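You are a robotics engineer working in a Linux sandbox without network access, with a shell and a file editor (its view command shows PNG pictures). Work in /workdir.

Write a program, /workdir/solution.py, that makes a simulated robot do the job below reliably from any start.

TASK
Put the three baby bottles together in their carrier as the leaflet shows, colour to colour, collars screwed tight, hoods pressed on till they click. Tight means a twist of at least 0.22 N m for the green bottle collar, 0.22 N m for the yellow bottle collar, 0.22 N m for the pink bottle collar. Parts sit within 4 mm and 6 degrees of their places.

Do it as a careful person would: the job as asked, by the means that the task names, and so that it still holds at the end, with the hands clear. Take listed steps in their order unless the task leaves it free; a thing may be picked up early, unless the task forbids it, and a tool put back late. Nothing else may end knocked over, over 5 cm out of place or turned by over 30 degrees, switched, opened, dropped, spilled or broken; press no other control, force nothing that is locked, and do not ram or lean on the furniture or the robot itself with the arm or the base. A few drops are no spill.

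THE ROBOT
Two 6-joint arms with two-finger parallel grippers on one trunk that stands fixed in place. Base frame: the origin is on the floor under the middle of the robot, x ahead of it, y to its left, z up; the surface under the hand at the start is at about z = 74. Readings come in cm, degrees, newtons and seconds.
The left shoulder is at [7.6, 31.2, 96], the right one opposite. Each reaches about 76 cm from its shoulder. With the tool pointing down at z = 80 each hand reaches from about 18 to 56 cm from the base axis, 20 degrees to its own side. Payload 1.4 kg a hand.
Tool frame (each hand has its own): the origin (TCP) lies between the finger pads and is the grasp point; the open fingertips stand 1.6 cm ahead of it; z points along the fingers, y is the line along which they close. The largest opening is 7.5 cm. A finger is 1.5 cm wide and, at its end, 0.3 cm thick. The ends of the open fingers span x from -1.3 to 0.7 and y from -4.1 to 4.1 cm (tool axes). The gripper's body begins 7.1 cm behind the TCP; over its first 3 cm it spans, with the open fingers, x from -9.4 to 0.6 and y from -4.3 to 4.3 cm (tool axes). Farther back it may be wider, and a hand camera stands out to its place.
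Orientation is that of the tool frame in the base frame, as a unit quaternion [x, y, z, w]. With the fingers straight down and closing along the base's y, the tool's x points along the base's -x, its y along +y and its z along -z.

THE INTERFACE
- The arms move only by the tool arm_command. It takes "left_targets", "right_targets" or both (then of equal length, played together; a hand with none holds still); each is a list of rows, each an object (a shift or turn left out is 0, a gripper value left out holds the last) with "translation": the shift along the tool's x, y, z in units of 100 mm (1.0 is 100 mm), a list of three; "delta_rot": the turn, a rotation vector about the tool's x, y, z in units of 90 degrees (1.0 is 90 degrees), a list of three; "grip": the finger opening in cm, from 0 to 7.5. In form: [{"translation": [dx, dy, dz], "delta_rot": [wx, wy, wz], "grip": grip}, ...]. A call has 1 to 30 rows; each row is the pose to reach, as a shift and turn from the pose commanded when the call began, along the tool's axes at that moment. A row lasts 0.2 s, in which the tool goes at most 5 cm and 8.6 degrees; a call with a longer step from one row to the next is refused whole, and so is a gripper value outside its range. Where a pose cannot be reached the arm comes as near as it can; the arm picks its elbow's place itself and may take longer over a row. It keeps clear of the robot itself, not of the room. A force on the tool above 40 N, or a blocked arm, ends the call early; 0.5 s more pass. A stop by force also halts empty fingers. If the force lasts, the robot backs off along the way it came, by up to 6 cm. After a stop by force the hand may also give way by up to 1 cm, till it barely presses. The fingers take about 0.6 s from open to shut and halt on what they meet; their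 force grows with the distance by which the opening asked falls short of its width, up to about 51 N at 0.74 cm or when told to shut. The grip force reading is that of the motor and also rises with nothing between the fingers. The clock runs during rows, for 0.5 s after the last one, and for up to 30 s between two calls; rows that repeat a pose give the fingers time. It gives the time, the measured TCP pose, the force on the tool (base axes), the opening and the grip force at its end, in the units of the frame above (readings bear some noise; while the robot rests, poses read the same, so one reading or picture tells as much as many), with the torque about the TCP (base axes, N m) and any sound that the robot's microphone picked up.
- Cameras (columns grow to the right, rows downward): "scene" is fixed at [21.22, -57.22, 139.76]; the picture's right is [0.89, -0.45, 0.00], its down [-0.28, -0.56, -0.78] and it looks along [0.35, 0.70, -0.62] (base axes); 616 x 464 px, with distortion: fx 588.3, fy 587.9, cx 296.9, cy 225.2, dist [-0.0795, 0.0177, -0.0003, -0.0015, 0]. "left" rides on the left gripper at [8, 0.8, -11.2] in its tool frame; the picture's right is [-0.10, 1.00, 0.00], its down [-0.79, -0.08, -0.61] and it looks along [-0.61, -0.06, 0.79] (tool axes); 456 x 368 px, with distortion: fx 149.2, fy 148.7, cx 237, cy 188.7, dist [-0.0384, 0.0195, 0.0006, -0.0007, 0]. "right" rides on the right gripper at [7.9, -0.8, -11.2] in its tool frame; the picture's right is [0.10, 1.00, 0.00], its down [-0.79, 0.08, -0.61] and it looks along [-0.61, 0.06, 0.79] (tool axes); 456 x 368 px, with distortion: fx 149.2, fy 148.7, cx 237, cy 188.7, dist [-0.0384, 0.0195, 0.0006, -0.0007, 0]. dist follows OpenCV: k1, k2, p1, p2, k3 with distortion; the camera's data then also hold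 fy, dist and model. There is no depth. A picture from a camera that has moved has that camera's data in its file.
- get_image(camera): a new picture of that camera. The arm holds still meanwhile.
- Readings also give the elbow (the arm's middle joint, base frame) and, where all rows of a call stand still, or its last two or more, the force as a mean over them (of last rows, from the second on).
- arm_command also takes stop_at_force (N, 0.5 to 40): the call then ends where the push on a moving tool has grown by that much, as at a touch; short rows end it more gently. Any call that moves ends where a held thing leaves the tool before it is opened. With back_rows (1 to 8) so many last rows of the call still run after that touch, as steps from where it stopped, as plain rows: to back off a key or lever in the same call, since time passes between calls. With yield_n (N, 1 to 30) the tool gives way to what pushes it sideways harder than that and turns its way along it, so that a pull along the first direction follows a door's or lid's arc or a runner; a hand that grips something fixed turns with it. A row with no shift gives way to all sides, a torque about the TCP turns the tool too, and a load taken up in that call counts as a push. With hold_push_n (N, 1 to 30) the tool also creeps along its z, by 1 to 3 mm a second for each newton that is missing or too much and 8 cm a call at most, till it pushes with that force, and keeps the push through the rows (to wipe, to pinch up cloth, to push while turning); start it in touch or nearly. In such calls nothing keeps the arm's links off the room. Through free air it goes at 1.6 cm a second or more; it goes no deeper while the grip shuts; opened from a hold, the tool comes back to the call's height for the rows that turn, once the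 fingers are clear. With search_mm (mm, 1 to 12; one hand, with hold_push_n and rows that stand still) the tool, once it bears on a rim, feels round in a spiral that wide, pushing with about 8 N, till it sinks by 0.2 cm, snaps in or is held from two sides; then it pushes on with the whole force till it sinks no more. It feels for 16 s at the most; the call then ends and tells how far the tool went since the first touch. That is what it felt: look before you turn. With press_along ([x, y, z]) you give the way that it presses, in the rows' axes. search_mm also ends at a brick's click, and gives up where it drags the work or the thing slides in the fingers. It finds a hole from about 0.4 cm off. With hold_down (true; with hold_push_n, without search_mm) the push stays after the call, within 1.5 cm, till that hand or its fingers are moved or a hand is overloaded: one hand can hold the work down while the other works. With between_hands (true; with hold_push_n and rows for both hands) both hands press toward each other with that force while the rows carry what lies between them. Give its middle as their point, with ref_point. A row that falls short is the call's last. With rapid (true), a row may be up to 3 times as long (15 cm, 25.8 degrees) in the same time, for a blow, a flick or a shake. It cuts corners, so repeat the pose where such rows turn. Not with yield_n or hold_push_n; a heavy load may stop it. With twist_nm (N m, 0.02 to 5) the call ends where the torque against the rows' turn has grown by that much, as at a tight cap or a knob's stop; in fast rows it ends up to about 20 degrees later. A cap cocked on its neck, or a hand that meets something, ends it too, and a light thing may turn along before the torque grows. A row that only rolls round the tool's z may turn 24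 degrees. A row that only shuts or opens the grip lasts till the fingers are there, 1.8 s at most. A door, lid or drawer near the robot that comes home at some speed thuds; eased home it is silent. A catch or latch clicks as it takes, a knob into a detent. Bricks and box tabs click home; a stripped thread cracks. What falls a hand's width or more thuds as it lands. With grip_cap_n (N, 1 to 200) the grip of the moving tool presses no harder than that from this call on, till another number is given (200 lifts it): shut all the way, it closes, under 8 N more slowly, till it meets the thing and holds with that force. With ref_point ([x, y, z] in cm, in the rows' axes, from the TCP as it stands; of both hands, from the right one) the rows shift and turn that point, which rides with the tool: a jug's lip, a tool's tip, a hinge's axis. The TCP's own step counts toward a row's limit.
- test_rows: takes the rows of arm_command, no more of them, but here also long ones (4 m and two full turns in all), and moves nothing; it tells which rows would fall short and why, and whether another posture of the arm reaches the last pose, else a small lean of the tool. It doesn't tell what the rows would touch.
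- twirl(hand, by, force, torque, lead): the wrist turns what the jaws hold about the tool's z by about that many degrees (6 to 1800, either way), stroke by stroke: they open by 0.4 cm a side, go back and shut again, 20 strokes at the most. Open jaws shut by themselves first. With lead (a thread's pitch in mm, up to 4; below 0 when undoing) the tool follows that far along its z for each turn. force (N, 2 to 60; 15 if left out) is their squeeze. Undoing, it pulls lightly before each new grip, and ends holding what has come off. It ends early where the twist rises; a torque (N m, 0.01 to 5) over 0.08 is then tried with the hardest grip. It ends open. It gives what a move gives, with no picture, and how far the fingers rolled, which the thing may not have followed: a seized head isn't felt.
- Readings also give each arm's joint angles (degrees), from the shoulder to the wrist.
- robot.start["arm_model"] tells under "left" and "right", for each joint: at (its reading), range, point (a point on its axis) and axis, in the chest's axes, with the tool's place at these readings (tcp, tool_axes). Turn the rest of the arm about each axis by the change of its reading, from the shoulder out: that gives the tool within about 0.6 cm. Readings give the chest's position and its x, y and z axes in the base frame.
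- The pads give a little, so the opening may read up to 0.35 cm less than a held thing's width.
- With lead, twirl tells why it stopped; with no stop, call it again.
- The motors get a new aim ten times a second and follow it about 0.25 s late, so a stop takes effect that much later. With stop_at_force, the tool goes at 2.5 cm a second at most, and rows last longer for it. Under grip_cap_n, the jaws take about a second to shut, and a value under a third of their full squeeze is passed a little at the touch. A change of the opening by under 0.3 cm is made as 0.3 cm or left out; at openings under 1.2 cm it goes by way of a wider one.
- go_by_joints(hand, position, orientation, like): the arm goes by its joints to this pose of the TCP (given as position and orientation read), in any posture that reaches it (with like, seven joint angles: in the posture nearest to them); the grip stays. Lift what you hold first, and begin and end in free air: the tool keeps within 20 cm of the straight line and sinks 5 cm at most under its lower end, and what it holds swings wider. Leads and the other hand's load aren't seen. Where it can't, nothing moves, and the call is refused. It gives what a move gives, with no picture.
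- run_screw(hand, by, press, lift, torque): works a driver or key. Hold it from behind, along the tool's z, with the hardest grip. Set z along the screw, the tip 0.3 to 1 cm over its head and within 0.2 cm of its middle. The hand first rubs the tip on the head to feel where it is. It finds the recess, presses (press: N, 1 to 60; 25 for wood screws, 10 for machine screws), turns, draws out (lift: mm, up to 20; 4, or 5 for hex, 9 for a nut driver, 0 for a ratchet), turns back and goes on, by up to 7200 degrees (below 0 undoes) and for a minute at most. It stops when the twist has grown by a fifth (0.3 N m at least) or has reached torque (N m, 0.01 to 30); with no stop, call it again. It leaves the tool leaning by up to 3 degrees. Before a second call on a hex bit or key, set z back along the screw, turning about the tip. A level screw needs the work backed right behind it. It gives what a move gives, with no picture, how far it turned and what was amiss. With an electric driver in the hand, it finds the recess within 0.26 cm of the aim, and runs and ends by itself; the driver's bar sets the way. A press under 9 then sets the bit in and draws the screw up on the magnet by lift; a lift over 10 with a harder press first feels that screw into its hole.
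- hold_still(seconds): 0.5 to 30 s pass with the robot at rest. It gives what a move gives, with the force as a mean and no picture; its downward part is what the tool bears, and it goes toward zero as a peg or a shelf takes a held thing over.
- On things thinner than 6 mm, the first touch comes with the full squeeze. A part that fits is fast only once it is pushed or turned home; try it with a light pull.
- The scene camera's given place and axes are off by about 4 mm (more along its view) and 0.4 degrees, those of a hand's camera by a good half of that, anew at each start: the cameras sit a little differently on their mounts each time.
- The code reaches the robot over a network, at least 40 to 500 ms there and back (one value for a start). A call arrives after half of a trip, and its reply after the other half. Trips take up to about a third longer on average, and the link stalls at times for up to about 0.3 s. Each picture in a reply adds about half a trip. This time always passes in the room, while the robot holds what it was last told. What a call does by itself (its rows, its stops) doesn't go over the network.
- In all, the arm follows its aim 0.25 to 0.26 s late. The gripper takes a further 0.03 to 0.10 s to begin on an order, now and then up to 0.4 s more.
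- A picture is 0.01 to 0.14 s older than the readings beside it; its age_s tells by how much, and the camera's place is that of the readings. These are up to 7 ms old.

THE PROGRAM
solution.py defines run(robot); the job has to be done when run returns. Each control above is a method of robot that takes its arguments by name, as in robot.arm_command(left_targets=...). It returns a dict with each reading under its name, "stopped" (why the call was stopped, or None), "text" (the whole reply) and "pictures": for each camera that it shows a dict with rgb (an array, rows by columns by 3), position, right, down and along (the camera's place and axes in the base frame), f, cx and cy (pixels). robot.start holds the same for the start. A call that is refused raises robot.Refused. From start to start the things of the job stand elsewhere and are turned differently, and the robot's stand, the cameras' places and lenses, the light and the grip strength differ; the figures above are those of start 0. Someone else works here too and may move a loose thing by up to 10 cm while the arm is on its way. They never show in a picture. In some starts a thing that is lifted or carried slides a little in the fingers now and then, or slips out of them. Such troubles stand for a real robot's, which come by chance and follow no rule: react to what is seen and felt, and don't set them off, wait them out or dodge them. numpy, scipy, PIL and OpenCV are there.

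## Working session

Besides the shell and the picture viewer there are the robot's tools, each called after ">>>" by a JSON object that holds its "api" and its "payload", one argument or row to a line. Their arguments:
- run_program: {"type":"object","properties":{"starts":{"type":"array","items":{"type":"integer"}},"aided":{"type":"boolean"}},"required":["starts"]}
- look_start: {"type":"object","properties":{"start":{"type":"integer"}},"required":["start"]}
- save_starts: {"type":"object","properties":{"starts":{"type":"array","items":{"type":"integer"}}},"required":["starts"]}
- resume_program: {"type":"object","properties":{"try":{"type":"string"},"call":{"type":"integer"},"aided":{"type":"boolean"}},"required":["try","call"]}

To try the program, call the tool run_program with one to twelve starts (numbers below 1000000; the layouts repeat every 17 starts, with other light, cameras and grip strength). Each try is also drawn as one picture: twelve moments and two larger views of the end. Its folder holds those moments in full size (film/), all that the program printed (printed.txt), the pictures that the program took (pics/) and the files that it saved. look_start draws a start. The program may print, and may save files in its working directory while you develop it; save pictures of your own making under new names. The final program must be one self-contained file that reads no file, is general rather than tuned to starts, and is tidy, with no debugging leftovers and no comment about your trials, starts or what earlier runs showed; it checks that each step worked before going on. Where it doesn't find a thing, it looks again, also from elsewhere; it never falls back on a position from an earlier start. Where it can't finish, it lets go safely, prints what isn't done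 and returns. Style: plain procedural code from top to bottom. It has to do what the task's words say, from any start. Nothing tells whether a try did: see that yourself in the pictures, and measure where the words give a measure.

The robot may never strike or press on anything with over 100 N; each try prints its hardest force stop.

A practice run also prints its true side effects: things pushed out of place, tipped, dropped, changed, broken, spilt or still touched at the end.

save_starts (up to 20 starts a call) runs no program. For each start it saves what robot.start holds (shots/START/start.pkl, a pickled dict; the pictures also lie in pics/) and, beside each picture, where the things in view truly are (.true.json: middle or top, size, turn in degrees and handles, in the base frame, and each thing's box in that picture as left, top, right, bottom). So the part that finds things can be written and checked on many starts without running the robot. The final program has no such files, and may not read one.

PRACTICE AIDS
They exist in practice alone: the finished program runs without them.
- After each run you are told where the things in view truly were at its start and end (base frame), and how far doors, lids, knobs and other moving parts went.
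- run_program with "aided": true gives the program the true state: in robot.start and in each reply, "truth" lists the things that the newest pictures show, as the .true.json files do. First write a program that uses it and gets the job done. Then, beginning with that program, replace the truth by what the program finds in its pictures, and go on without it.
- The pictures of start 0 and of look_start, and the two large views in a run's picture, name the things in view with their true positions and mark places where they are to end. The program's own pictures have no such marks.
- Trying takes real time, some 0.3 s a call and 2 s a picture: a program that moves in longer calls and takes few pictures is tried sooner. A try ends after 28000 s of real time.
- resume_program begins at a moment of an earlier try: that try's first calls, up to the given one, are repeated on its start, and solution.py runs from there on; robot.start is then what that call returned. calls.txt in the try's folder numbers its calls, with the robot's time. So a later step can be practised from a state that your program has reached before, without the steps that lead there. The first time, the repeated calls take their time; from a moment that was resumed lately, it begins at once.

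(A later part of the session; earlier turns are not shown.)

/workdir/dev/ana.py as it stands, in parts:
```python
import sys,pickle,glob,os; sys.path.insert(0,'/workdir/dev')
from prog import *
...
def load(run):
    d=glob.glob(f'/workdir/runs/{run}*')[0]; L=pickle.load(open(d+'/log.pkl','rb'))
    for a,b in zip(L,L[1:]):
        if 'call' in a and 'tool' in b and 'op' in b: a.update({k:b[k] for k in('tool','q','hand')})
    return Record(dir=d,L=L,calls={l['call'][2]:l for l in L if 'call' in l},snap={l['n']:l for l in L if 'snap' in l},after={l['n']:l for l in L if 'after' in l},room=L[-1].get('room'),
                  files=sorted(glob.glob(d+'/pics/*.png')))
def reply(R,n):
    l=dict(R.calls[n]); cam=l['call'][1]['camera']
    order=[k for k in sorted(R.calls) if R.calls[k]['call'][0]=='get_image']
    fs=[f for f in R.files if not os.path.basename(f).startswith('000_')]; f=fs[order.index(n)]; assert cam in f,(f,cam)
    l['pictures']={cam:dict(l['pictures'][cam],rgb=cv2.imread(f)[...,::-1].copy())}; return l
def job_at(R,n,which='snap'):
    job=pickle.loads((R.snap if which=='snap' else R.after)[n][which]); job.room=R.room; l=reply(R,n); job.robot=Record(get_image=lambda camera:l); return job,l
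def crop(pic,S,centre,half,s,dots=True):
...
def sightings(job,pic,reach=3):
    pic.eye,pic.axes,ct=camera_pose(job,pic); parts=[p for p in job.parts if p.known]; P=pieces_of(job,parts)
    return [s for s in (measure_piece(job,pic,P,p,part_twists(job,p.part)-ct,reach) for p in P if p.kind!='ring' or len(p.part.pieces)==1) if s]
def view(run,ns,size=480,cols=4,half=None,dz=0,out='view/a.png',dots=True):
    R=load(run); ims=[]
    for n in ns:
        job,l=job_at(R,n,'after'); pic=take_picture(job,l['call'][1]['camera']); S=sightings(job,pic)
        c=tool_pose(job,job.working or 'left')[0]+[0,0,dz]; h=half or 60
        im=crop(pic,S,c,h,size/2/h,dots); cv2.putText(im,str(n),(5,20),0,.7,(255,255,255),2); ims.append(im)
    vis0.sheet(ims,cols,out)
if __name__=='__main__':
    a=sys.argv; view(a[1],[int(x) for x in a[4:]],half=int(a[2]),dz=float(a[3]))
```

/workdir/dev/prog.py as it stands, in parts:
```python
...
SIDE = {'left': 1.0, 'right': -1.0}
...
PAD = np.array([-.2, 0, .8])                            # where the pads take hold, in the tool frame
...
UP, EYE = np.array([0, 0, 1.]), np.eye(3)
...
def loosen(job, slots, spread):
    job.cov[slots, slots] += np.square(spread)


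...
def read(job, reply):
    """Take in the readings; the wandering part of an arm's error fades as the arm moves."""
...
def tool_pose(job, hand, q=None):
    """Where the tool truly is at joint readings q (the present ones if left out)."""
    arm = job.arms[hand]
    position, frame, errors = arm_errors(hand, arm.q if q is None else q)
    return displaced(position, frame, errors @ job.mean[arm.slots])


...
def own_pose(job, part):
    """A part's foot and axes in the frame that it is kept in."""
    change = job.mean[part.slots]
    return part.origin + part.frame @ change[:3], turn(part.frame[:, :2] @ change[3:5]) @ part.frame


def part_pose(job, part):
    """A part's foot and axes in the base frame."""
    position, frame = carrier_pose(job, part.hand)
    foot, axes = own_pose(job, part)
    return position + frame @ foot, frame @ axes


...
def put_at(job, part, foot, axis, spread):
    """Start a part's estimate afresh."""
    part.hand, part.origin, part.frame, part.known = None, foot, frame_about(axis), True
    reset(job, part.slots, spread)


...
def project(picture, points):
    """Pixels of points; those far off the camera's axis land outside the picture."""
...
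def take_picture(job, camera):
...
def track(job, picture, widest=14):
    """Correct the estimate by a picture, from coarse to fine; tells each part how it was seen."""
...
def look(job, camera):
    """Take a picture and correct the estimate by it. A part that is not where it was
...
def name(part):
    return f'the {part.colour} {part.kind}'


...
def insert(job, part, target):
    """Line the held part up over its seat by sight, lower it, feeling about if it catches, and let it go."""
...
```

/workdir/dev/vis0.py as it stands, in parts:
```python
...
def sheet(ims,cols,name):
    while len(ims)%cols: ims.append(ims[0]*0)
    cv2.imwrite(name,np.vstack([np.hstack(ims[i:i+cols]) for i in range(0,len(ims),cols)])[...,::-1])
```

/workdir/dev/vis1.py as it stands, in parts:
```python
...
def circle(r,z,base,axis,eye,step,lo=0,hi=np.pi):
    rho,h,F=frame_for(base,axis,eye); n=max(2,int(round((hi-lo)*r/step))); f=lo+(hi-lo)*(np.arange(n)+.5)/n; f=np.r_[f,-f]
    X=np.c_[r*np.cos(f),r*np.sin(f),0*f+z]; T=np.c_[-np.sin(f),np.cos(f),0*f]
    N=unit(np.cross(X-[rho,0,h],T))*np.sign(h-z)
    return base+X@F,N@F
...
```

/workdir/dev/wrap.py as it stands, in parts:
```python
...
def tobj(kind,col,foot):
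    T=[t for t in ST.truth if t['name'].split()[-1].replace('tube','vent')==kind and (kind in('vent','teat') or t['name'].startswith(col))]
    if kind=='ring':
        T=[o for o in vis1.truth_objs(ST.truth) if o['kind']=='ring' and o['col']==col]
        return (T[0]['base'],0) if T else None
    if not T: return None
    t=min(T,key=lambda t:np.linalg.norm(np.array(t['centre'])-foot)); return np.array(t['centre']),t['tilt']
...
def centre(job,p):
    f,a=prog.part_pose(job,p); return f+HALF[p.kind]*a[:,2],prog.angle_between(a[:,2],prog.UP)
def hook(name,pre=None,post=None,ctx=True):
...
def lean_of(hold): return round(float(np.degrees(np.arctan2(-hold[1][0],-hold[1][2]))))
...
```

```bash
cd /workdir; cat > dev/replay.py <<'E'
"""replay the estimator on a logged run; returns rows of errors against the truth"""
import sys; sys.path.insert(0,'/workdir/dev')
from ana import *
import wrap
def replay(run,upto=9999,start=0,hook=None):
    R=load(run); job=None; rows=[]; skip=True
    for l in R.L:
        if l.get('n',0)>upto: break
        if 'step' in l and skip and l['n']>=start:
            job=pickle.loads(l['step']); job.room=R.room; skip=False
            if hasattr(prog,'upgrade'): prog.upgrade(job)
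        if 'op' not in l or skip: continue
        if 'recover' in l['ctx']: skip=True; continue
        P={int(p.slots[0]):p for p in job.parts}
        try: args=[P[a[1]] if isinstance(a,tuple) and len(a)==2 and a[0]=='part' else a for a in l['args']]
        except KeyError: skip=True; continue
        if l['op']=='read': job.reply=R.calls[l['n']]; prog.read(job,job.reply)
        elif l['op']=='look':
            n=l['n']+1; rep=reply(R,n); job.robot=Record(get_image=lambda camera:rep); pic=prog.look(job,*args); wrap.ST.truth=rep['truth']; E=[]
            for s in l['focus']:
                p=P.get(s)
                if p is None or not p.known: continue
                c,tl=wrap.centre(job,p); t=wrap.tobj(p.kind,p.colour,c)
                if t is None: continue
                E.append(Record(kind=p.kind,held=p.hand,e=c-t[0],tilt=tl,ttilt=t[1],fit=p.fit,shown=p.shown,flat=job.mean[p.slots[5]],axis=part_pose(job,p)[1][:,2]))
            F=tool_pose(job,job.working or (args[0] if args[0] in SIDE else 'left'))[1]; F=np.column_stack([np.cross(F[:,1],UP),F[:,1],UP])
            rows.append(Record(run=run,n=n,cam=args[0],ctx=l['ctx'],E=E,F=F))
            if hook: hook(job,pic,rows[-1])
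        else:
            if l['op']=='release' and rows: rows[-1].last=True
            getattr(prog,l['op'])(job,*args)
    return rows
def report(rows,verbose=False):
    S={}
    for r in rows:
        if len(r.E)==2 and 'insert' in r.ctx:
            a,b=r.E; rel=(a.e-b.e)@r.F
            if np.linalg.norm(rel)>3: continue
            if getattr(r,'last',0):
                S.setdefault(a.kind+'*',[]).append(np.r_[rel,a.tilt-a.ttilt,a.fit,b.fit])
                if verbose: print(r.run,r.n,a.kind,rel,'tilt %.1f/%s fit %.2f flat %.2f'%(a.tilt,a.ttilt,a.fit,a.flat))
            elif not a.held and r.cam=='scene': S.setdefault(a.kind,[]).append(np.r_[rel,a.tilt-a.ttilt,a.fit,b.fit])
    for k,v in sorted(S.items()):
        v=np.array(v); print('%-8s'%k,len(v),'mean',v.mean(0),'rms',np.sqrt((v**2).mean(0))[:4],'max',abs(v).max(0)[:4])
if __name__=='__main__':
    rows=[]
    for r in sys.argv[1:]: rows+=replay(r,183 if r=='035_start13' else 9999)+(replay(r,360,235) if r=='035_start13' else [])
    report(rows,True)
E
time python dev/replay.py 035_start7 035_start9 035_start13
```

```text
035_start7 87 bottle [-0.3   0.07  0.12] tilt 0.8/1 fit 0.99 flat 0.02
035_start7 118 bottle [-0.21  0.04  0.05] tilt 0.2/1 fit 0.94 flat 0.01
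035_start7 150 bottle [-0.22  0.01  0.03] tilt 1.8/1 fit 0.89 flat 0.01
035_start7 182 vent [ 0.   -0.03 -0.09] tilt 0.3/1 fit 0.67 flat -0.00
035_start7 208 vent [-0.05  0.09  0.13] tilt 0.6/2 fit 0.98 flat 0.00
035_start7 236 vent [ 0.02 -0.04  0.02] tilt 0.4/1 fit 0.90 flat -0.01
035_start7 262 teat [-0.16  0.15 -0.04] tilt 2.3/0 fit 0.63 flat 0.08
035_start7 291 teat [0.01 0.03 0.03] tilt 0.5/1 fit 0.45 flat 0.07
035_start7 322 teat [0.27 0.14 0.09] tilt 0.7/1 fit 0.22 flat -0.34
035_start7 371 collar [ 0.05  0.15 -0.08] tilt 1.7/6 fit 0.80 flat 0.00
035_start7 498 collar [ 0.36 -0.03 -0.41] tilt 0.2/1 fit 0.36 flat -0.02
035_start7 612 collar [ 0.29 -0.   -0.41] tilt 0.3/7 fit 0.60 flat 0.02
035_start7 714 hood [ 0.19  0.04 -0.29] tilt 0.9/1 fit 0.37 flat 0.01
035_start7 761 hood [ 0.23  0.02 -0.05] tilt 0.4/0 fit 0.84 flat 0.02
035_start7 807 hood [-0.07 -0.04  0.1 ] tilt 0.7/1 fit 0.35 flat 0.02
035_start9 36 bottle [-0.1  -0.01  0.03] tilt 0.1/0 fit 0.93 flat 0.00
035_start9 65 bottle [-0.11  0.08 -0.02] tilt 0.6/1 fit 0.99 flat 0.00
035_start9 98 bottle [-0.13  0.2  -0.02] tilt 0.6/1 fit 0.96 flat 0.01
035_start9 129 vent [ 0.2   0.03 -0.05] tilt 0.5/2 fit 0.93 flat 0.01
035_start9 155 vent [ 0.23 -0.09 -0.07] tilt 0.3/2 fit 0.96 flat 0.00
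035_start9 263 teat [-0.06 -0.14 -0.15] tilt 5.7/2 fit 0.57 flat 0.04
035_start9 288 teat [ 0.1  -0.14 -0.1 ] tilt 0.9/1 fit 0.44 flat 0.16
035_start9 314 teat [ 0.07 -0.07 -0.05] tilt 0.8/1 fit 0.63 flat 0.10
035_start9 342 teat [ 0.03 -0.02 -0.  ] tilt 0.2/1 fit 0.98 flat 0.08
035_start9 371 collar [-0.1   0.01  0.03] tilt 0.2/1 fit 0.48 flat -0.01
035_start9 500 collar [ 0.03 -0.09 -0.1 ] tilt 1.2/2 fit 0.52 flat -0.00
035_start9 616 collar [ 0.06  0.02 -0.02] tilt 4.8/6 fit 0.85 flat -0.01
035_start9 719 hood [-0.06 -0.02 -0.  ] tilt 1.1/0 fit 0.38 flat 0.02
035_start9 765 hood [ 0.19  0.09 -0.35] tilt 0.9/0 fit 0.48 flat 0.00
035_start9 807 hood [ 0.1 -0.  -0.1] tilt 0.7/1 fit 0.88 flat 0.01
035_start13 39 bottle [-0.07  0.1  -0.09] tilt 0.3/0 fit 0.98 flat 0.01
035_start13 68 bottle [ 0.01  0.1  -0.17] tilt 0.2/0 fit 0.98 flat 0.00
035_start13 96 bottle [0.05 0.07 0.01] tilt 0.1/0 fit 0.92 flat -0.00
035_start13 128 vent [ 0.11 -0.04 -0.16] tilt 0.2/1 fit 0.88 flat -0.01
035_start13 154 vent [ 0.19  0.13 -0.04] tilt 0.6/2 fit 0.97 flat 0.01
035_start13 274 teat [-0.25  0.39 -0.1 ] tilt 0.9/1 fit 0.26 flat -0.15
035_start13 316 teat [ 0.16 -0.17 -0.21] tilt 0.7/10 fit 0.75 flat 0.19
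bottle   9 mean [-0.08  0.06  0.07  1.68  0.71  0.87] rms [0.11 0.08 0.16 1.86] max [0.25 0.15 0.26 3.14]
bottle*  9 mean [-0.12  0.08 -0.   -0.04  0.95  0.85] rms [0.16 0.1  0.08 0.45] max [0.3  0.2  0.17 0.81]
collar   6 mean [ 0.04 -0.01  0.03  1.36  0.65  0.75] rms [0.06 0.02 0.09 1.51] max [0.08 0.02 0.14 2.6 ]
collar*  6 mean [ 0.12  0.01 -0.17 -2.44  0.6   0.69] rms [0.2  0.07 0.24 3.33] max [0.36 0.15 0.41 6.71]
hood     6 mean [ 0.05 -0.03 -0.08  1.73  0.48  0.61] rms [0.08 0.06 0.17 1.92] max [0.14 0.1  0.39 2.81]
hood*    6 mean [ 0.1   0.02 -0.11  0.28  0.55  0.79] rms [0.16 0.05 0.19 0.64] max [0.23 0.09 0.35 1.07]
teat     9 mean [ 0.08 -0.01 -0.07  0.6   0.61  0.55] rms [0.12 0.04 0.09 1.12] max [0.27 0.05 0.16 1.73]
teat*    9 mean [ 0.02  0.02 -0.06 -0.59  0.55  0.83] rms [0.15 0.17 0.11 3.43] max [0.27 0.39 0.21 9.29]
vent     7 mean [0.03 0.02 0.03 0.55 0.71 0.71] rms [0.05 0.05 0.06 0.63] max [0.09 0.11 0.14 0.98]
vent*    7 mean [ 0.1   0.01 -0.04 -1.16  0.9   0.81] rms [0.14 0.07 0.09 1.23] max [0.23 0.13 0.16 1.7 ]
real	1m31.241s
user	2m58.779s
sys	0m0.837s
```

```bash
cd /workdir; cat > dev/vv.py <<'E'
import sys; sys.path.insert(0,'/workdir/dev')
from ana import *
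# RUN:n ... crops round the tool, with outline dots and the held part's colour map
half=int(sys.argv[1]); dz=float(sys.argv[2]); ims=[]; Rs={}
for a in sys.argv[3:]:
    run,n=a.split(':'); n=int(n); R=Rs.setdefault(run,None) or load(run); Rs[run]=R
    job,l=job_at(R,n,'after'); pic=take_picture(job,l['call'][1]['camera']); S=sightings(job,pic)
    h=job.working or 'left'; p,F=tool_pose(job,h); c=p+F@PAD+[0,0,dz]
    im=crop(pic,S,c,half,400/2/half); cv2.putText(im,a[4:],(5,20),0,.6,(255,255,255),2); ims.append(im)
vis0.sheet(ims,3,'view/a.png')
E
python dev/vv.py 36 -1 035_start7:498 035_start7:612 035_start7:714 035_start7:322 035_start13:274 035_start13:316 035_start9:263 035_start9:765 035_start9:371
```

```text
(no output)
```

View /workdir/view/a.png

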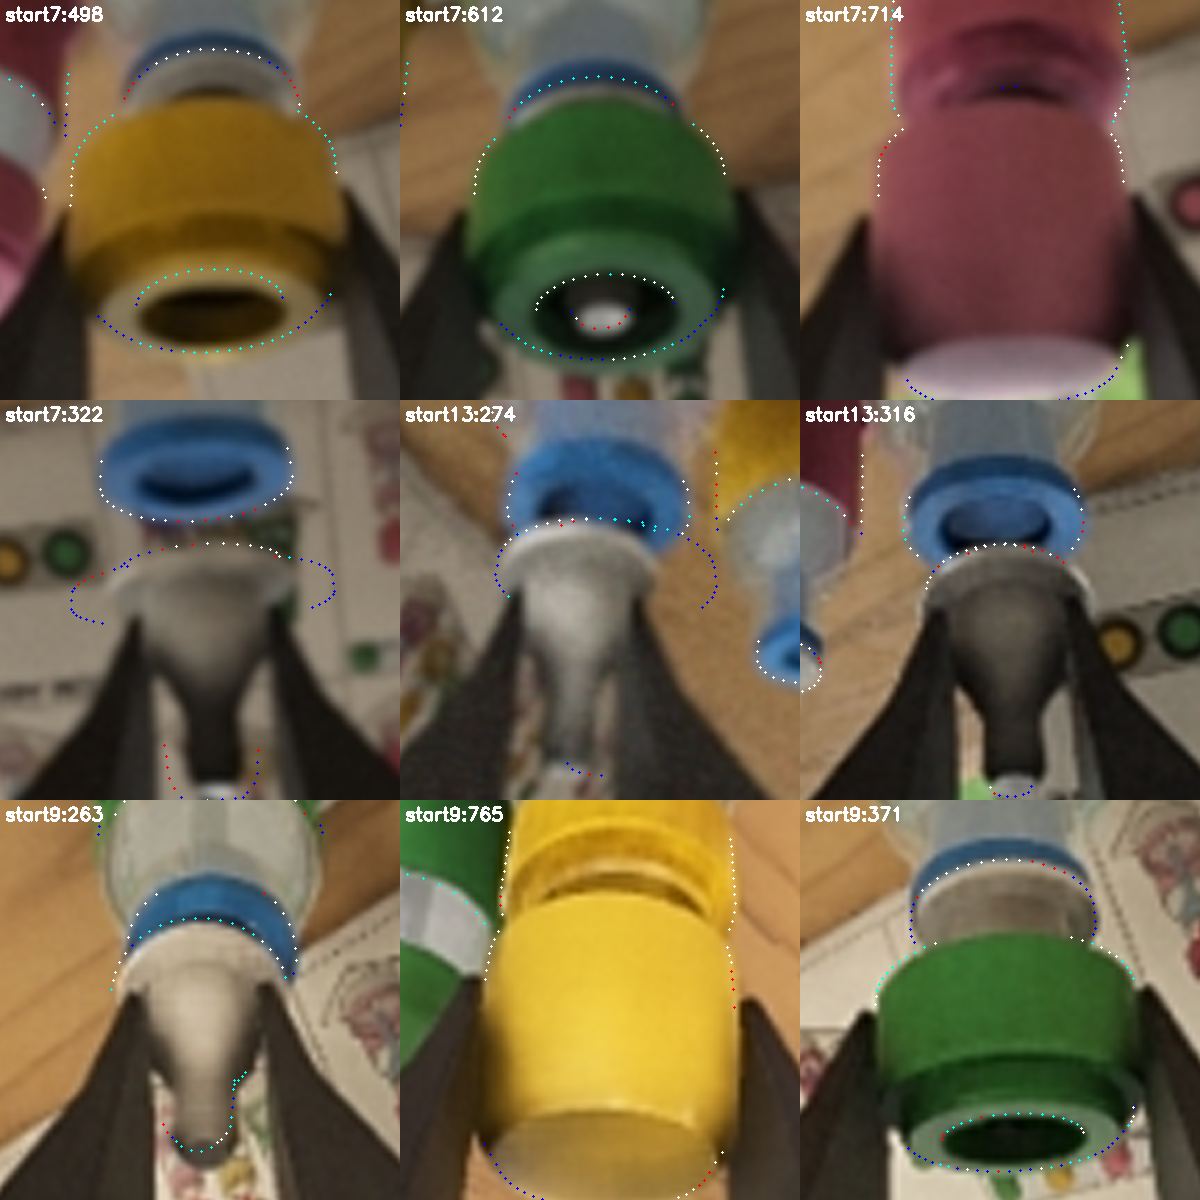

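```bash
cd /workdir; cat > dev/held.py <<'E'
import sys; sys.path.insert(0,'/workdir/dev')
from replay import *
first={}
th=prog.take_hold
def take(job,part,hand):
    th(job,part,hand); f,a=own_pose(job,part); first[id(part)]=f,a; print('--',name(part),'op',job.arms[hand].opening,'lean',wrap.lean_of((f,a[:,2])))
prog.take_hold=take
def hook(job,pic,row):
    for p in job.parts:
        if p.hand and id(p) in first and row.E:
            f,a=own_pose(job,p); f0,a0=first[id(p)]
            print(row.n,row.cam[0],'d',(f-f0)@a0,'tilt',np.degrees(a[:,2]@a0[:,:2]).round(1),'fit %.2f'%p.fit,'e',row.E[0].e@row.F,*(['tgt',row.E[1].e@row.F] if len(row.E)>1 else []),'ttilt',row.E[0].ttilt)
for a in sys.argv[1:]:
    run,s,e=a.split(':'); replay(run,int(e),int(s),hook)
E
python dev/held.py 035_start7:245:372 035_start7:479:499 035_start7:588:613 035_start7:697:715 035_start13:235:317 035_start9:740:766
```

```text
-- the white teat op 2.05 lean 30
256 l d [-0.01 -0.02  0.09] tilt [0.6 0.1] fit 0.70 e [ 0.34  0.37 -0.01] ttilt 0
259 l d [-0.05 -0.05  0.06] tilt [1.4 0.3] fit 0.56 e [0.27 0.58 0.01] tgt [0.45 0.41 0.03] ttilt 1
260 s d [-0.05 -0.05  0.06] tilt [1.4 0.3] fit 0.00 e [0.27 0.57 0.01] tgt [0.45 0.41 0.03] ttilt 1
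262 l d [-0.07 -0.06 -0.  ] tilt [2.3 0.5] fit 0.63 e [ 0.26  0.56 -0.01] tgt [0.43 0.42 0.03] ttilt 0
-- the white teat op 2.05 lean 40
284 r d [0.01 0.01 0.11] tilt [-0.2 -0.3] fit 0.57 e [ 0.59 -0.14  0.03] ttilt 0
288 r d [0.04 0.01 0.11] tilt [-0.6 -0.2] fit 0.30 e [ 0.69  0.02 -0.01] tgt [ 0.5  -0.05  0.01] ttilt 1
289 s d [-0.    0.01  0.12] tilt [-0.4 -0.2] fit 0.95 e [0.65 0.   0.01] tgt [ 0.5  -0.05  0.01] ttilt 1
291 r d [0.02 0.   0.13] tilt [-1.4 -0.1] fit 0.45 e [ 0.49 -0.02  0.04] tgt [ 0.49 -0.05  0.01] ttilt 1
-- the white teat op 2.09 lean 45
316 l d [0.   0.01 0.03] tilt [0.1 0.2] fit 0.00 e [0.21 0.57 0.05] ttilt 0
319 l d [ 0.04 -0.02  0.09] tilt [-0.5 -0.1] fit 0.13 e [ 0.65  0.38 -0.03] tgt [ 0.34  0.33 -0.05] ttilt 1
320 s d [ 0.03 -0.02  0.09] tilt [-0.5 -0.1] fit 0.00 e [ 0.65  0.38 -0.03] tgt [ 0.34  0.32 -0.05] ttilt 1
322 l d [ 0.05 -0.03  0.12] tilt [-0.9 -0.3] fit 0.22 e [0.64 0.41 0.04] tgt [ 0.35  0.33 -0.05] ttilt 1
-- the pink collar op 4.52 lean 36
349 r d [-0.01  0.02  0.04] tilt [0.8 0.2] fit 0.74 e [ 0.53 -0.17  0.04] ttilt 1
352 r d [-0.02  0.01 -0.04] tilt [1.7 0.2] fit 0.66 e [ 0.64  0.13 -0.03] tgt [ 0.54 -0.07  0.04] ttilt 1
355 s d [-0.02  0.01 -0.04] tilt [1.7 0.2] fit 0.00 e [0.64 0.17 0.09] tgt [ 0.55 -0.07  0.04] ttilt 1
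357 r d [-0.03  0.01 -0.03] tilt [2.5 0.4] fit 0.76 e [ 0.61  0.12 -0.04] tgt [ 0.57 -0.07  0.04] ttilt 2
362 r d [-0.02  0.02 -0.03] tilt [2.7 0.5] fit 0.75 e [ 0.68  0.06 -0.01] tgt [ 0.65 -0.05  0.04] ttilt 4
365 r d [-0.04  0.01 -0.06] tilt [3.8 0.7] fit 0.77 e [0.69 0.06 0.03] tgt [ 0.67 -0.06  0.04] ttilt 3
371 r d [-0.03  0.01 -0.05] tilt [3.3 0.7] fit 0.80 e [ 0.7   0.09 -0.03] tgt [ 0.67 -0.07  0.05] ttilt 6
-- the yellow collar op 4.56 lean 25
492 l d [ 0.   -0.03  0.03] tilt [-0.5  0.1] fit 0.53 e [ 0.39  0.29 -0.04] ttilt 0
495 l d [ 0.01 -0.03 -0.04] tilt [-0.6  0. ] fit 0.30 e [ 0.64  0.3  -0.54] tgt [0.26 0.29 0.01] ttilt 1
496 s d [ 0.01 -0.03 -0.04] tilt [-0.6 -0. ] fit 1.00 e [ 0.59  0.36 -0.46] tgt [0.27 0.33 0.01] ttilt 1
498 l d [ 0.05 -0.04 -0.11] tilt [-1.6  0.1] fit 0.36 e [ 0.62  0.32 -0.4 ] tgt [0.25 0.35 0.01] ttilt 1
-- the green collar op 4.6 lean 15
599 l d [-0.   -0.02 -0.01] tilt [ 1.5 -0.1] fit 0.63 e [0.33 0.32 0.04] ttilt 0
602 l d [-0.05 -0.03 -0.14] tilt [ 4.9 -0.1] fit 0.74 e [ 0.54  0.38 -0.28] tgt [ 0.28  0.34 -0.07] ttilt 3
604 s d [-0.05 -0.03 -0.14] tilt [ 4.9 -0.1] fit 0.00 e [ 0.49  0.36 -0.23] tgt [ 0.29  0.35 -0.07] ttilt 4
606 l d [-0.05 -0.03 -0.18] tilt [ 5.7 -0. ] fit 0.60 e [ 0.59  0.34 -0.33] tgt [ 0.29  0.35 -0.07] ttilt 5
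612 l d [-0.05 -0.04 -0.21] tilt [6.9 0. ] fit 0.60 e [ 0.63  0.29 -0.48] tgt [ 0.35  0.33 -0.07] ttilt 7
-- the pink hood op 4.37 lean 30
708 l d [ 0.04 -0.01  0.04] tilt [-0.2  0. ] fit 0.50 e [ 0.26  0.52 -0.01] ttilt 0
711 l d [ 0.05 -0.    0.04] tilt [-0.4 -0.1] fit 0.55 e [ 0.37  0.4  -0.2 ] tgt [0.22 0.41 0.07] ttilt 1
712 s d [ 0.05 -0.    0.04] tilt [-0.4 -0.1] fit 0.00 e [ 0.4   0.42 -0.21] tgt [0.25 0.42 0.07] ttilt 1
714 l d [ 0.04 -0.02  0.01] tilt [-0.1  0.1] fit 0.37 e [ 0.44  0.48 -0.22] tgt [0.25 0.42 0.07] ttilt 1
-- the white teat op 1.78 lean 30
266 r d [-0.07  0.03 -0.1 ] tilt [-0.2 -0.3] fit 0.21 e [-1.11  0.69 -0.11] ttilt 0
269 r d [-0.08  0.03 -0.13] tilt [-0.1 -0.4] fit 0.20 e [-1.03  0.88 -0.2 ] tgt [-0.89  0.31  0.03] ttilt 1
272 s d [-0.11  0.03 -0.12] tilt [ 0.2 -0.4] fit 0.63 e [-0.9   0.51 -0.01] tgt [-0.84  0.29  0.03] ttilt 1
274 r d [-0.13  0.03 -0.09] tilt [ 1.1 -0.5] fit 0.26 e [-1.09  0.68 -0.07] tgt [-0.84  0.28  0.03] ttilt 1
-- the white teat op 2.1 lean 21
310 l d [-0.23 -0.08  0.21] tilt [10.4 -0.1] fit 0.70 e [-0.31 -0.85  0.01] ttilt 0
313 l d [-0.24 -0.07  0.21] tilt [11.  -0.2] fit 0.33 e [-0.8  -0.57 -0.16] tgt [-0.77 -0.48  0.03] ttilt 10
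314 s d [-0.01 -0.09  0.15] tilt [ 9.7 -0.2] fit 0.64 e [-0.57 -0.59 -0.2 ] tgt [-0.74 -0.47  0.04] ttilt 10
316 l d [-0.01 -0.06  0.09] tilt [10.2 -0.4] fit 0.75 e [-0.6  -0.64 -0.18] tgt [-0.76 -0.47  0.04] ttilt 10
-- the yellow hood op 4.26 lean 20
758 r d [ 0.05 -0.02 -0.04] tilt [-0.3  0.1] fit 0.56 e [0.38 0.4  0.12] ttilt 0
761 r d [ 0.08 -0.   -0.08] tilt [-0.1  0.2] fit 0.61 e [ 0.33  0.5  -0.31] tgt [0.14 0.42 0.01] ttilt 1
763 s d [ 0.08 -0.   -0.09] tilt [-0.   0.2] fit 1.00 e [ 0.31  0.53 -0.21] tgt [0.16 0.43 0.01] ttilt 0
765 r d [ 0.08  0.   -0.14] tilt [0.4 0.3] fit 0.48 e [ 0.34  0.53 -0.34] tgt [0.14 0.43 0.01] ttilt 0
```

```bash
cd /workdir; cat > dev/vf.py <<'E'
import sys; sys.path.insert(0,'/workdir/dev')
from ana import *
ims=[]; Rs={}
for a in sys.argv[1:]:
    run,n=a.split(':'); n=int(n); R=Rs.get(run) or load(run); Rs[run]=R
    job,l=job_at(R,n,'after'); pic=take_picture(job,l['call'][1]['camera']); S=sightings(job,pic); s=2.8
    im=cv2.resize(pic.image[:230].astype(np.uint8),None,fx=s,fy=s,interpolation=cv2.INTER_CUBIC)
    for x in S:
        for p,c,o in zip(project(pic,x.points),x.clarity,x.offset):
            q=(p+.5)*s-.5; cv2.circle(im,(int(round(q[0])),int(round(q[1]))),1,(255,255,255) if c>.5 and abs(o)<.5 else (0,0,255) if c<=.5 else (255,0,0) if o>0 else (0,255,255),-1)
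        print(n,x.piece.kind,x.piece.colour,len(x.offset),'clar %.2f off %.2f'%(x.clarity.mean(),np.average(x.offset,weights=x.clarity+1e-6)),'scale %.1f'%x.scale.mean())
    print('shift',job.mean[pic.slots]); ims.append(im)
vis0.sheet(ims,1,'view/a.png')
E
python dev/vf.py 035_start7:495 035_start9:761
```

```text
495 bottle green 16 clar 0.92 off 0.31 scale 13.1
495 teat white 62 clar 0.88 off 0.16 scale 13.0
495 bottle yellow 20 clar 0.60 off -0.73 scale 9.0
495 vent blue 6 clar 0.00 off -2.23 scale 9.3
495 teat white 62 clar 0.86 off 0.25 scale 8.9
495 bottle pink 34 clar 0.92 off -0.84 scale 6.9
495 teat white 26 clar 1.00 off -0.22 scale 7.5
495 collar pink 38 clar 0.96 off -0.37 scale 7.1
495 collar yellow 86 clar 0.76 off -1.26 scale 10.7
495 hood yellow 32 clar 1.00 off -0.28 scale 4.9
495 hood pink 46 clar 0.93 off 0.02 scale 13.4
shift [ 0.02  0.05 -0.01 -0.11  0.03 -0.1  -0.14]
761 bottle green 34 clar 0.74 off -0.54 scale 6.2
761 collar green 12 clar 1.00 off -0.48 scale 6.6
761 hood green 19 clar 0.60 off -0.13 scale 7.3
761 bottle yellow 18 clar 0.72 off -0.38 scale 8.2
761 teat white 18 clar 1.00 off -0.02 scale 8.2
761 collar yellow 44 clar 0.97 off 0.21 scale 7.7
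761 bottle pink 14 clar 1.00 off 0.10 scale 11.8
761 teat white 24 clar 1.00 off 0.61 scale 12.4
761 collar pink 44 clar 1.00 off 0.18 scale 11.3
761 hood yellow 64 clar 0.68 off -0.35 scale 10.7
shift [ 0.    0.08  0.13 -0.05 -0.05  0.04 -0.15]
```

View /workdir/view/a.png

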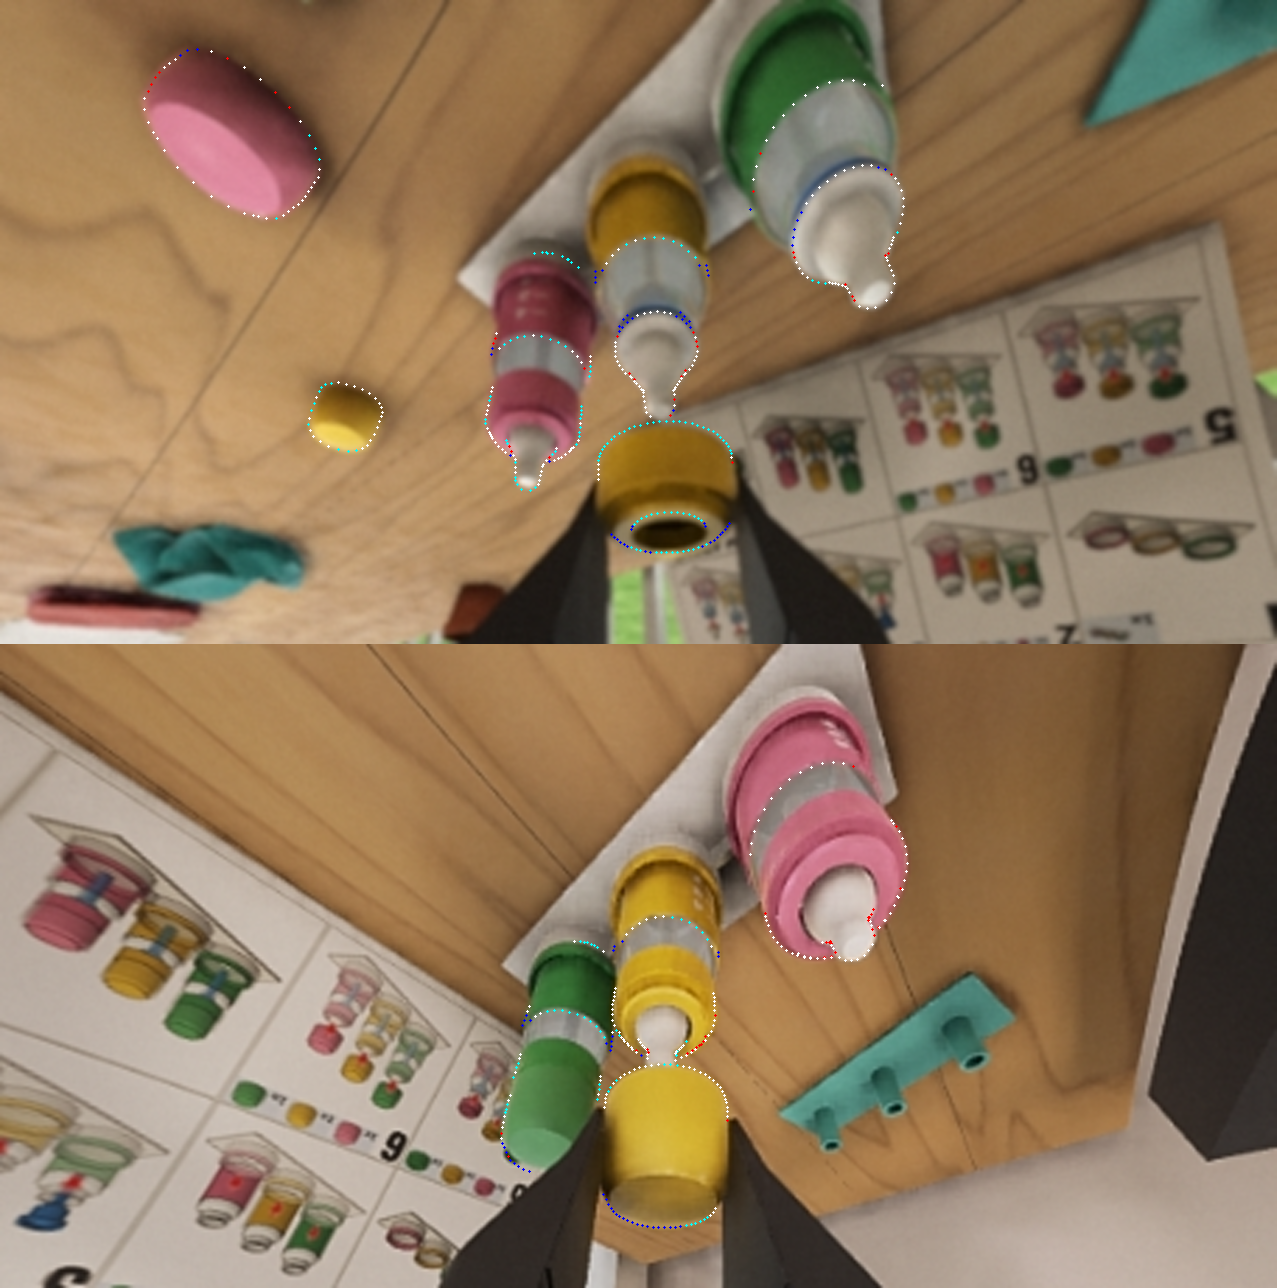

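```bash
cd /workdir; cat > dev/pnp.py <<'E'
import sys; sys.path.insert(0,'/workdir/dev')
from ana import *
import wrap
Rs={}
for a in sys.argv[1:]:
    run,n=a.split(':'); n=int(n); R=Rs.get(run) or load(run); Rs[run]=R
    job,l=job_at(R,n,'after'); wrap.ST.truth=l['truth']; cam=l['call'][1]['camera']; pic=take_picture(job,cam); eye0,ax0=pic.eye.copy(),pic.axes.copy(); E=[]
    for p in job.parts:
        c,_=wrap.centre(job,p); t=wrap.tobj(p.kind,p.colour,c)
        if t is not None and np.linalg.norm(c-t[0])<2: E.append((p,c-t[0]))
    print(a,[(p.kind[0]+p.colour[0]+'*'*bool(p.hand),e.round(2).tolist()) for p,e in E])
    held=[(p,e,part_pose(job,p)) for p,e in E if p.hand]
    job.cov*=0; loosen(job,pic.slots,[1]*3+[3]*3+[.3])
    for p,e in E:
        if not p.hand: f,ax=part_pose(job,p); put_at(job,p,f-e,UP,[.03,.03,.01,.05,.05,0])
    job.parts=[p for p,e in E if not p.hand]
    S=track(job,pic); g=np.mean([e for p,e in E if p.kind=='bottle' and not p.hand],0)
    print('  eye est-pnp-gauge',eye0-pic.eye-g,'rot',Rotation.from_matrix(ax0@pic.axes.T).as_rotvec(degrees=True),'sd',np.sqrt(np.diag(job.cov))[pic.slots], 'shift %.2f'%job.mean[pic.slots[6]])
    print('  ',[(s.piece.kind[0]+s.piece.colour[0],round(float(np.average(s.offset,weights=s.clarity+1e-6)),2)) for s in sightings(job,pic)])
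    for p,e,(f,ax) in held:
        est=(f-eye0)@ax0; tru=(f-e-pic.eye)@pic.axes; print('  held in camera: est',est,'true',tru)
E
python dev/pnp.py 035_start7:492 035_start7:495 035_start7:498 035_start7:602 035_start7:612 035_start9:758 035_start9:761 035_start9:765 035_start7:87 035_start7:118
```

```text
035_start7:492 [('bg', [0.33, 0.08, -0.06]), ('by', [0.35, 0.12, 0.0]), ('bp', [0.56, 0.33, 0.05]), ('cg', [0.46, 0.18, 0.05]), ('cy*', [0.48, 0.11, -0.04]), ('hg', [0.43, 0.07, -0.03]), ('hy', [-0.39, 1.01, -0.06]), ('hp', [0.51, 0.18, 0.04])]
  eye est-pnp-gauge [-0.02  0.43  0.02] rot [-1.83 -0.43 -0.44] sd [0.07 0.13 0.06 0.38 0.23 0.3  0.21] shift -0.22
   [('bp', -0.65), ('cp', 0.4), ('hy', -0.35), ('hp', 0.35)]
  held in camera: est [ 0.05 -2.23 15.02] true [ 0.09 -1.95 14.68]
035_start7:495 [('bg', [0.34, 0.07, -0.06]), ('by', [0.36, 0.16, 0.01]), ('bp', [0.41, 0.32, 0.06]), ('cg', [0.45, 0.19, 0.05]), ('cy*', [0.71, 0.02, -0.54]), ('hg', [0.43, 0.07, -0.03]), ('hy', [0.24, 0.41, -0.06]), ('hp', [0.49, 0.18, 0.04])]
  eye est-pnp-gauge [ 0.07 -0.1  -0.15] rot [0.01 0.09 0.1 ] sd [0.05 0.05 0.06 0.17 0.11 0.11 0.14] shift -0.18
   [('bg', 0.08), ('tw', 0.29), ('by', -0.67), ('vb', -1.88), ('tw', 0.5), ('bp', -0.77), ('tw', 0.01), ('cp', -0.11), ('hy', -0.14), ('hp', 0.24)]
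  held in camera: est [ 0.02 -2.32 15.1 ] true [-0.05 -2.1  14.68]
035_start7:498 [('bg', [0.38, 0.15, -0.07]), ('by', [0.37, 0.22, 0.01]), ('bp', [0.47, 0.3, 0.06]), ('cg', [0.47, 0.17, 0.05]), ('cy*', [0.7, 0.05, -0.4]), ('hg', [0.43, 0.08, -0.03]), ('hy', [0.41, 0.22, -0.06]), ('hp', [0.52, 0.16, 0.04])]
  eye est-pnp-gauge [ 0.01 -0.04 -0.11] rot [-0.16  0.04  0.21] sd [0.05 0.04 0.05 0.14 0.1  0.1  0.14] shift -0.15
   [('bg', 0.08), ('vb', 1.4), ('tw', 0.44), ('by', -0.17), ('tw', 0.27), ('bp', -1.17), ('tw', 0.39), ('cp', -0.01), ('cg', 0.07), ('hy', -0.4), ('hp', 0.15)]
  held in camera: est [ 0.02 -2.33 15.18] true [ 0.01 -2.2  14.77]
035_start7:602 [('bg', [0.35, 0.26, -0.07]), ('by', [0.4, 0.25, 0.0]), ('bp', [0.42, 0.24, 0.07]), ('cg*', [0.62, 0.23, -0.28]), ('hg', [0.39, 0.13, -0.03]), ('hy', [0.44, 0.19, -0.06]), ('hp', [0.47, 0.13, 0.04])]
  eye est-pnp-gauge [-0.07 -0.06 -0.03] rot [-0.08 -0.03  0.23] sd [0.05 0.07 0.07 0.15 0.11 0.08 0.14] shift -0.23
   [('bg', -0.26), ('tw', 0.29), ('by', -0.32), ('tw', 0.11), ('cy', 0.01), ('bp', -1.02), ('tw', 0.26), ('cp', -0.11), ('hg', 0.03), ('hy', -0.27), ('hp', 0.24)]
  held in camera: est [ 0.08 -2.11 15.35] true [-0.02 -2.04 14.99]
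035_start7:612 [('bg', [0.42, 0.22, -0.07]), ('by', [0.39, 0.25, 0.0]), ('bp', [0.45, 0.23, 0.07]), ('cg*', [0.68, 0.11, -0.48]), ('hg', [0.42, 0.12, -0.03]), ('hy', [0.47, 0.17, -0.06]), ('hp', [0.51, 0.14, 0.04])]
  eye est-pnp-gauge [-0.07 -0.05 -0.  ] rot [-0.05  0.02  0.24] sd [0.04 0.05 0.05 0.14 0.09 0.07 0.13] shift -0.23
   [('bg', -0.26), ('tw', 0.29), ('by', -0.64), ('tw', -0.19), ('cy', -0.63), ('bp', -0.67), ('tw', 0.34), ('cp', -0.09), ('hg', 0.24), ('hy', -0.56), ('hp', 0.51)]
  held in camera: est [ 0.06 -2.18 15.41] true [ 0.06 -1.94 14.87]
035_start9:758 [('bg', [-0.07, 0.49, -0.0]), ('by', [-0.07, 0.46, 0.01]), ('bp', [-0.09, 0.47, 0.03]), ('hy*', [0.17, 0.53, 0.12]), ('hp', [0.25, 0.27, 0.0])]
  eye est-pnp-gauge [ 0.08 -0.47 -0.01] rot [0. 0. 0.] sd [1.  1.  1.  3.  3.  3.  0.3] shift -0.15
   []
  held in camera: est [ 0.07 -2.31 15.27] true [-0.44 -2.54 15.16]
035_start9:761 [('bg', [-0.07, 0.48, -0.0]), ('by', [-0.06, 0.44, 0.01]), ('bp', [-0.09, 0.47, 0.03]), ('hy*', [0.08, 0.6, -0.31]), ('hp', [0.25, 0.27, 0.0])]
  eye est-pnp-gauge [ 0.09 -0.2   0.07] rot [0.52 0.31 0.03] sd [0.1  0.1  0.08 0.27 0.25 0.25 0.15] shift -0.26
   [('bg', -0.52), ('cg', -0.39), ('hg', -0.68), ('by', -0.37), ('tw', -0.28), ('cy', 0.12), ('bp', 0.23), ('tw', 0.59), ('cp', 0.07)]
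  held in camera: est [ 0.03 -2.34 15.36] true [-0.03 -2.13 14.9 ]
035_start9:765 [('bg', [-0.04, 0.48, -0.0]), ('by', [-0.06, 0.45, 0.01]), ('bp', [-0.06, 0.51, 0.03]), ('hy*', [0.07, 0.62, -0.34]), ('hp', [0.25, 0.26, 0.0])]
  eye est-pnp-gauge [-0.01 -0.05  0.07] rot [ 0.19  0.1  -0.18] sd [0.09 0.07 0.07 0.27 0.25 0.27 0.17] shift -0.38
   [('bg', -0.76), ('cg', -0.67), ('hg', -0.72), ('by', -0.23), ('tw', -3.13), ('cy', 0.92), ('bp', 0.19), ('tw', 0.21), ('cp', 0.16)]
  held in camera: est [ 0.03 -2.41 15.36] true [-0.01 -2.17 14.94]
035_start7:87 [('rg', [0.57, 0.19, -0.0]), ('ry', [0.61, 0.17, 0.06]), ('rp', [0.57, 0.16, 0.02]), ('bg', [0.44, 0.26, -0.01]), ('by', [0.39, 0.26, 0.0]), ('bp*', [0.33, 0.35, 0.14]), ('vb', [0.51, 0.19, -0.01]), ('vb', [0.6, 0.26, -0.01]), ('vb', [0.6, 0.21, -0.01]), ('tw', [0.52, 0.2, -0.03]), ('tw', [0.58, 0.21, -0.01]), ('tw', [0.6, 0.04, -0.02]), ('cg', [0.6, 0.18, 0.02]), ('cy', [0.6, 0.09, 0.0]), ('cp', [0.58, 0.09, -0.01]), ('hg', [0.49, 0.18, 0.02]), ('hy', [0.57, 0.13, -0.03]), ('hp', [0.65, 0.09, 0.01])]
  eye est-pnp-gauge [ 0.23 -0.13  0.06] rot [0.04 0.18 0.04] sd [0.06 0.05 0.04 0.12 0.09 0.08 0.15] shift -0.04
   [('ry', -0.75), ('rp', 0.19), ('tw', -0.07), ('tw', 0.19), ('cy', 0.21), ('cp', -0.03), ('hy', -0.4), ('hp', 0.36)]
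  held in camera: est [ -0.45 -10.76  18.1 ] true [ -0.47 -10.78  18.46]
035_start7:118 [('rg', [0.62, 0.18, -0.0]), ('ry', [0.57, 0.14, 0.06]), ('bg', [0.42, 0.26, -0.01]), ('by*', [0.4, 0.27, 0.11]), ('bp', [0.55, 0.26, -0.0]), ('vb', [0.48, 0.21, -0.01]), ('vb', [0.58, 0.28, -0.01]), ('vb', [0.61, 0.23, -0.01]), ('tw', [0.53, 0.22, -0.03]), ('tw', [0.56, 0.2, -0.0]), ('tw', [0.6, 0.06, -0.03]), ('cg', [0.59, 0.18, 0.02]), ('cy', [0.59, 0.09, 0.0]), ('cp', [0.56, 0.11, -0.01]), ('hg', [0.52, 0.18, 0.01]), ('hy', [0.57, 0.15, -0.03]), ('hp', [0.6, 0.11, 0.01])]
  eye est-pnp-gauge [ 0.11 -0.07  0.05] rot [-0.05  0.13  0.07] sd [0.04 0.04 0.03 0.11 0.06 0.05 0.13] shift -0.09
   [('rg', -0.09), ('ry', -0.11), ('bp', -0.68), ('vb', -0.22), ('tw', -0.06), ('tw', 0.09), ('cy', 0.17), ('cp', 0.14), ('hg', -0.11), ('hy', -0.45), ('hp', 0.32)]
  held in camera: est [-0.22 -9.67 20.18] true [-0.25 -9.66 20.39]
```

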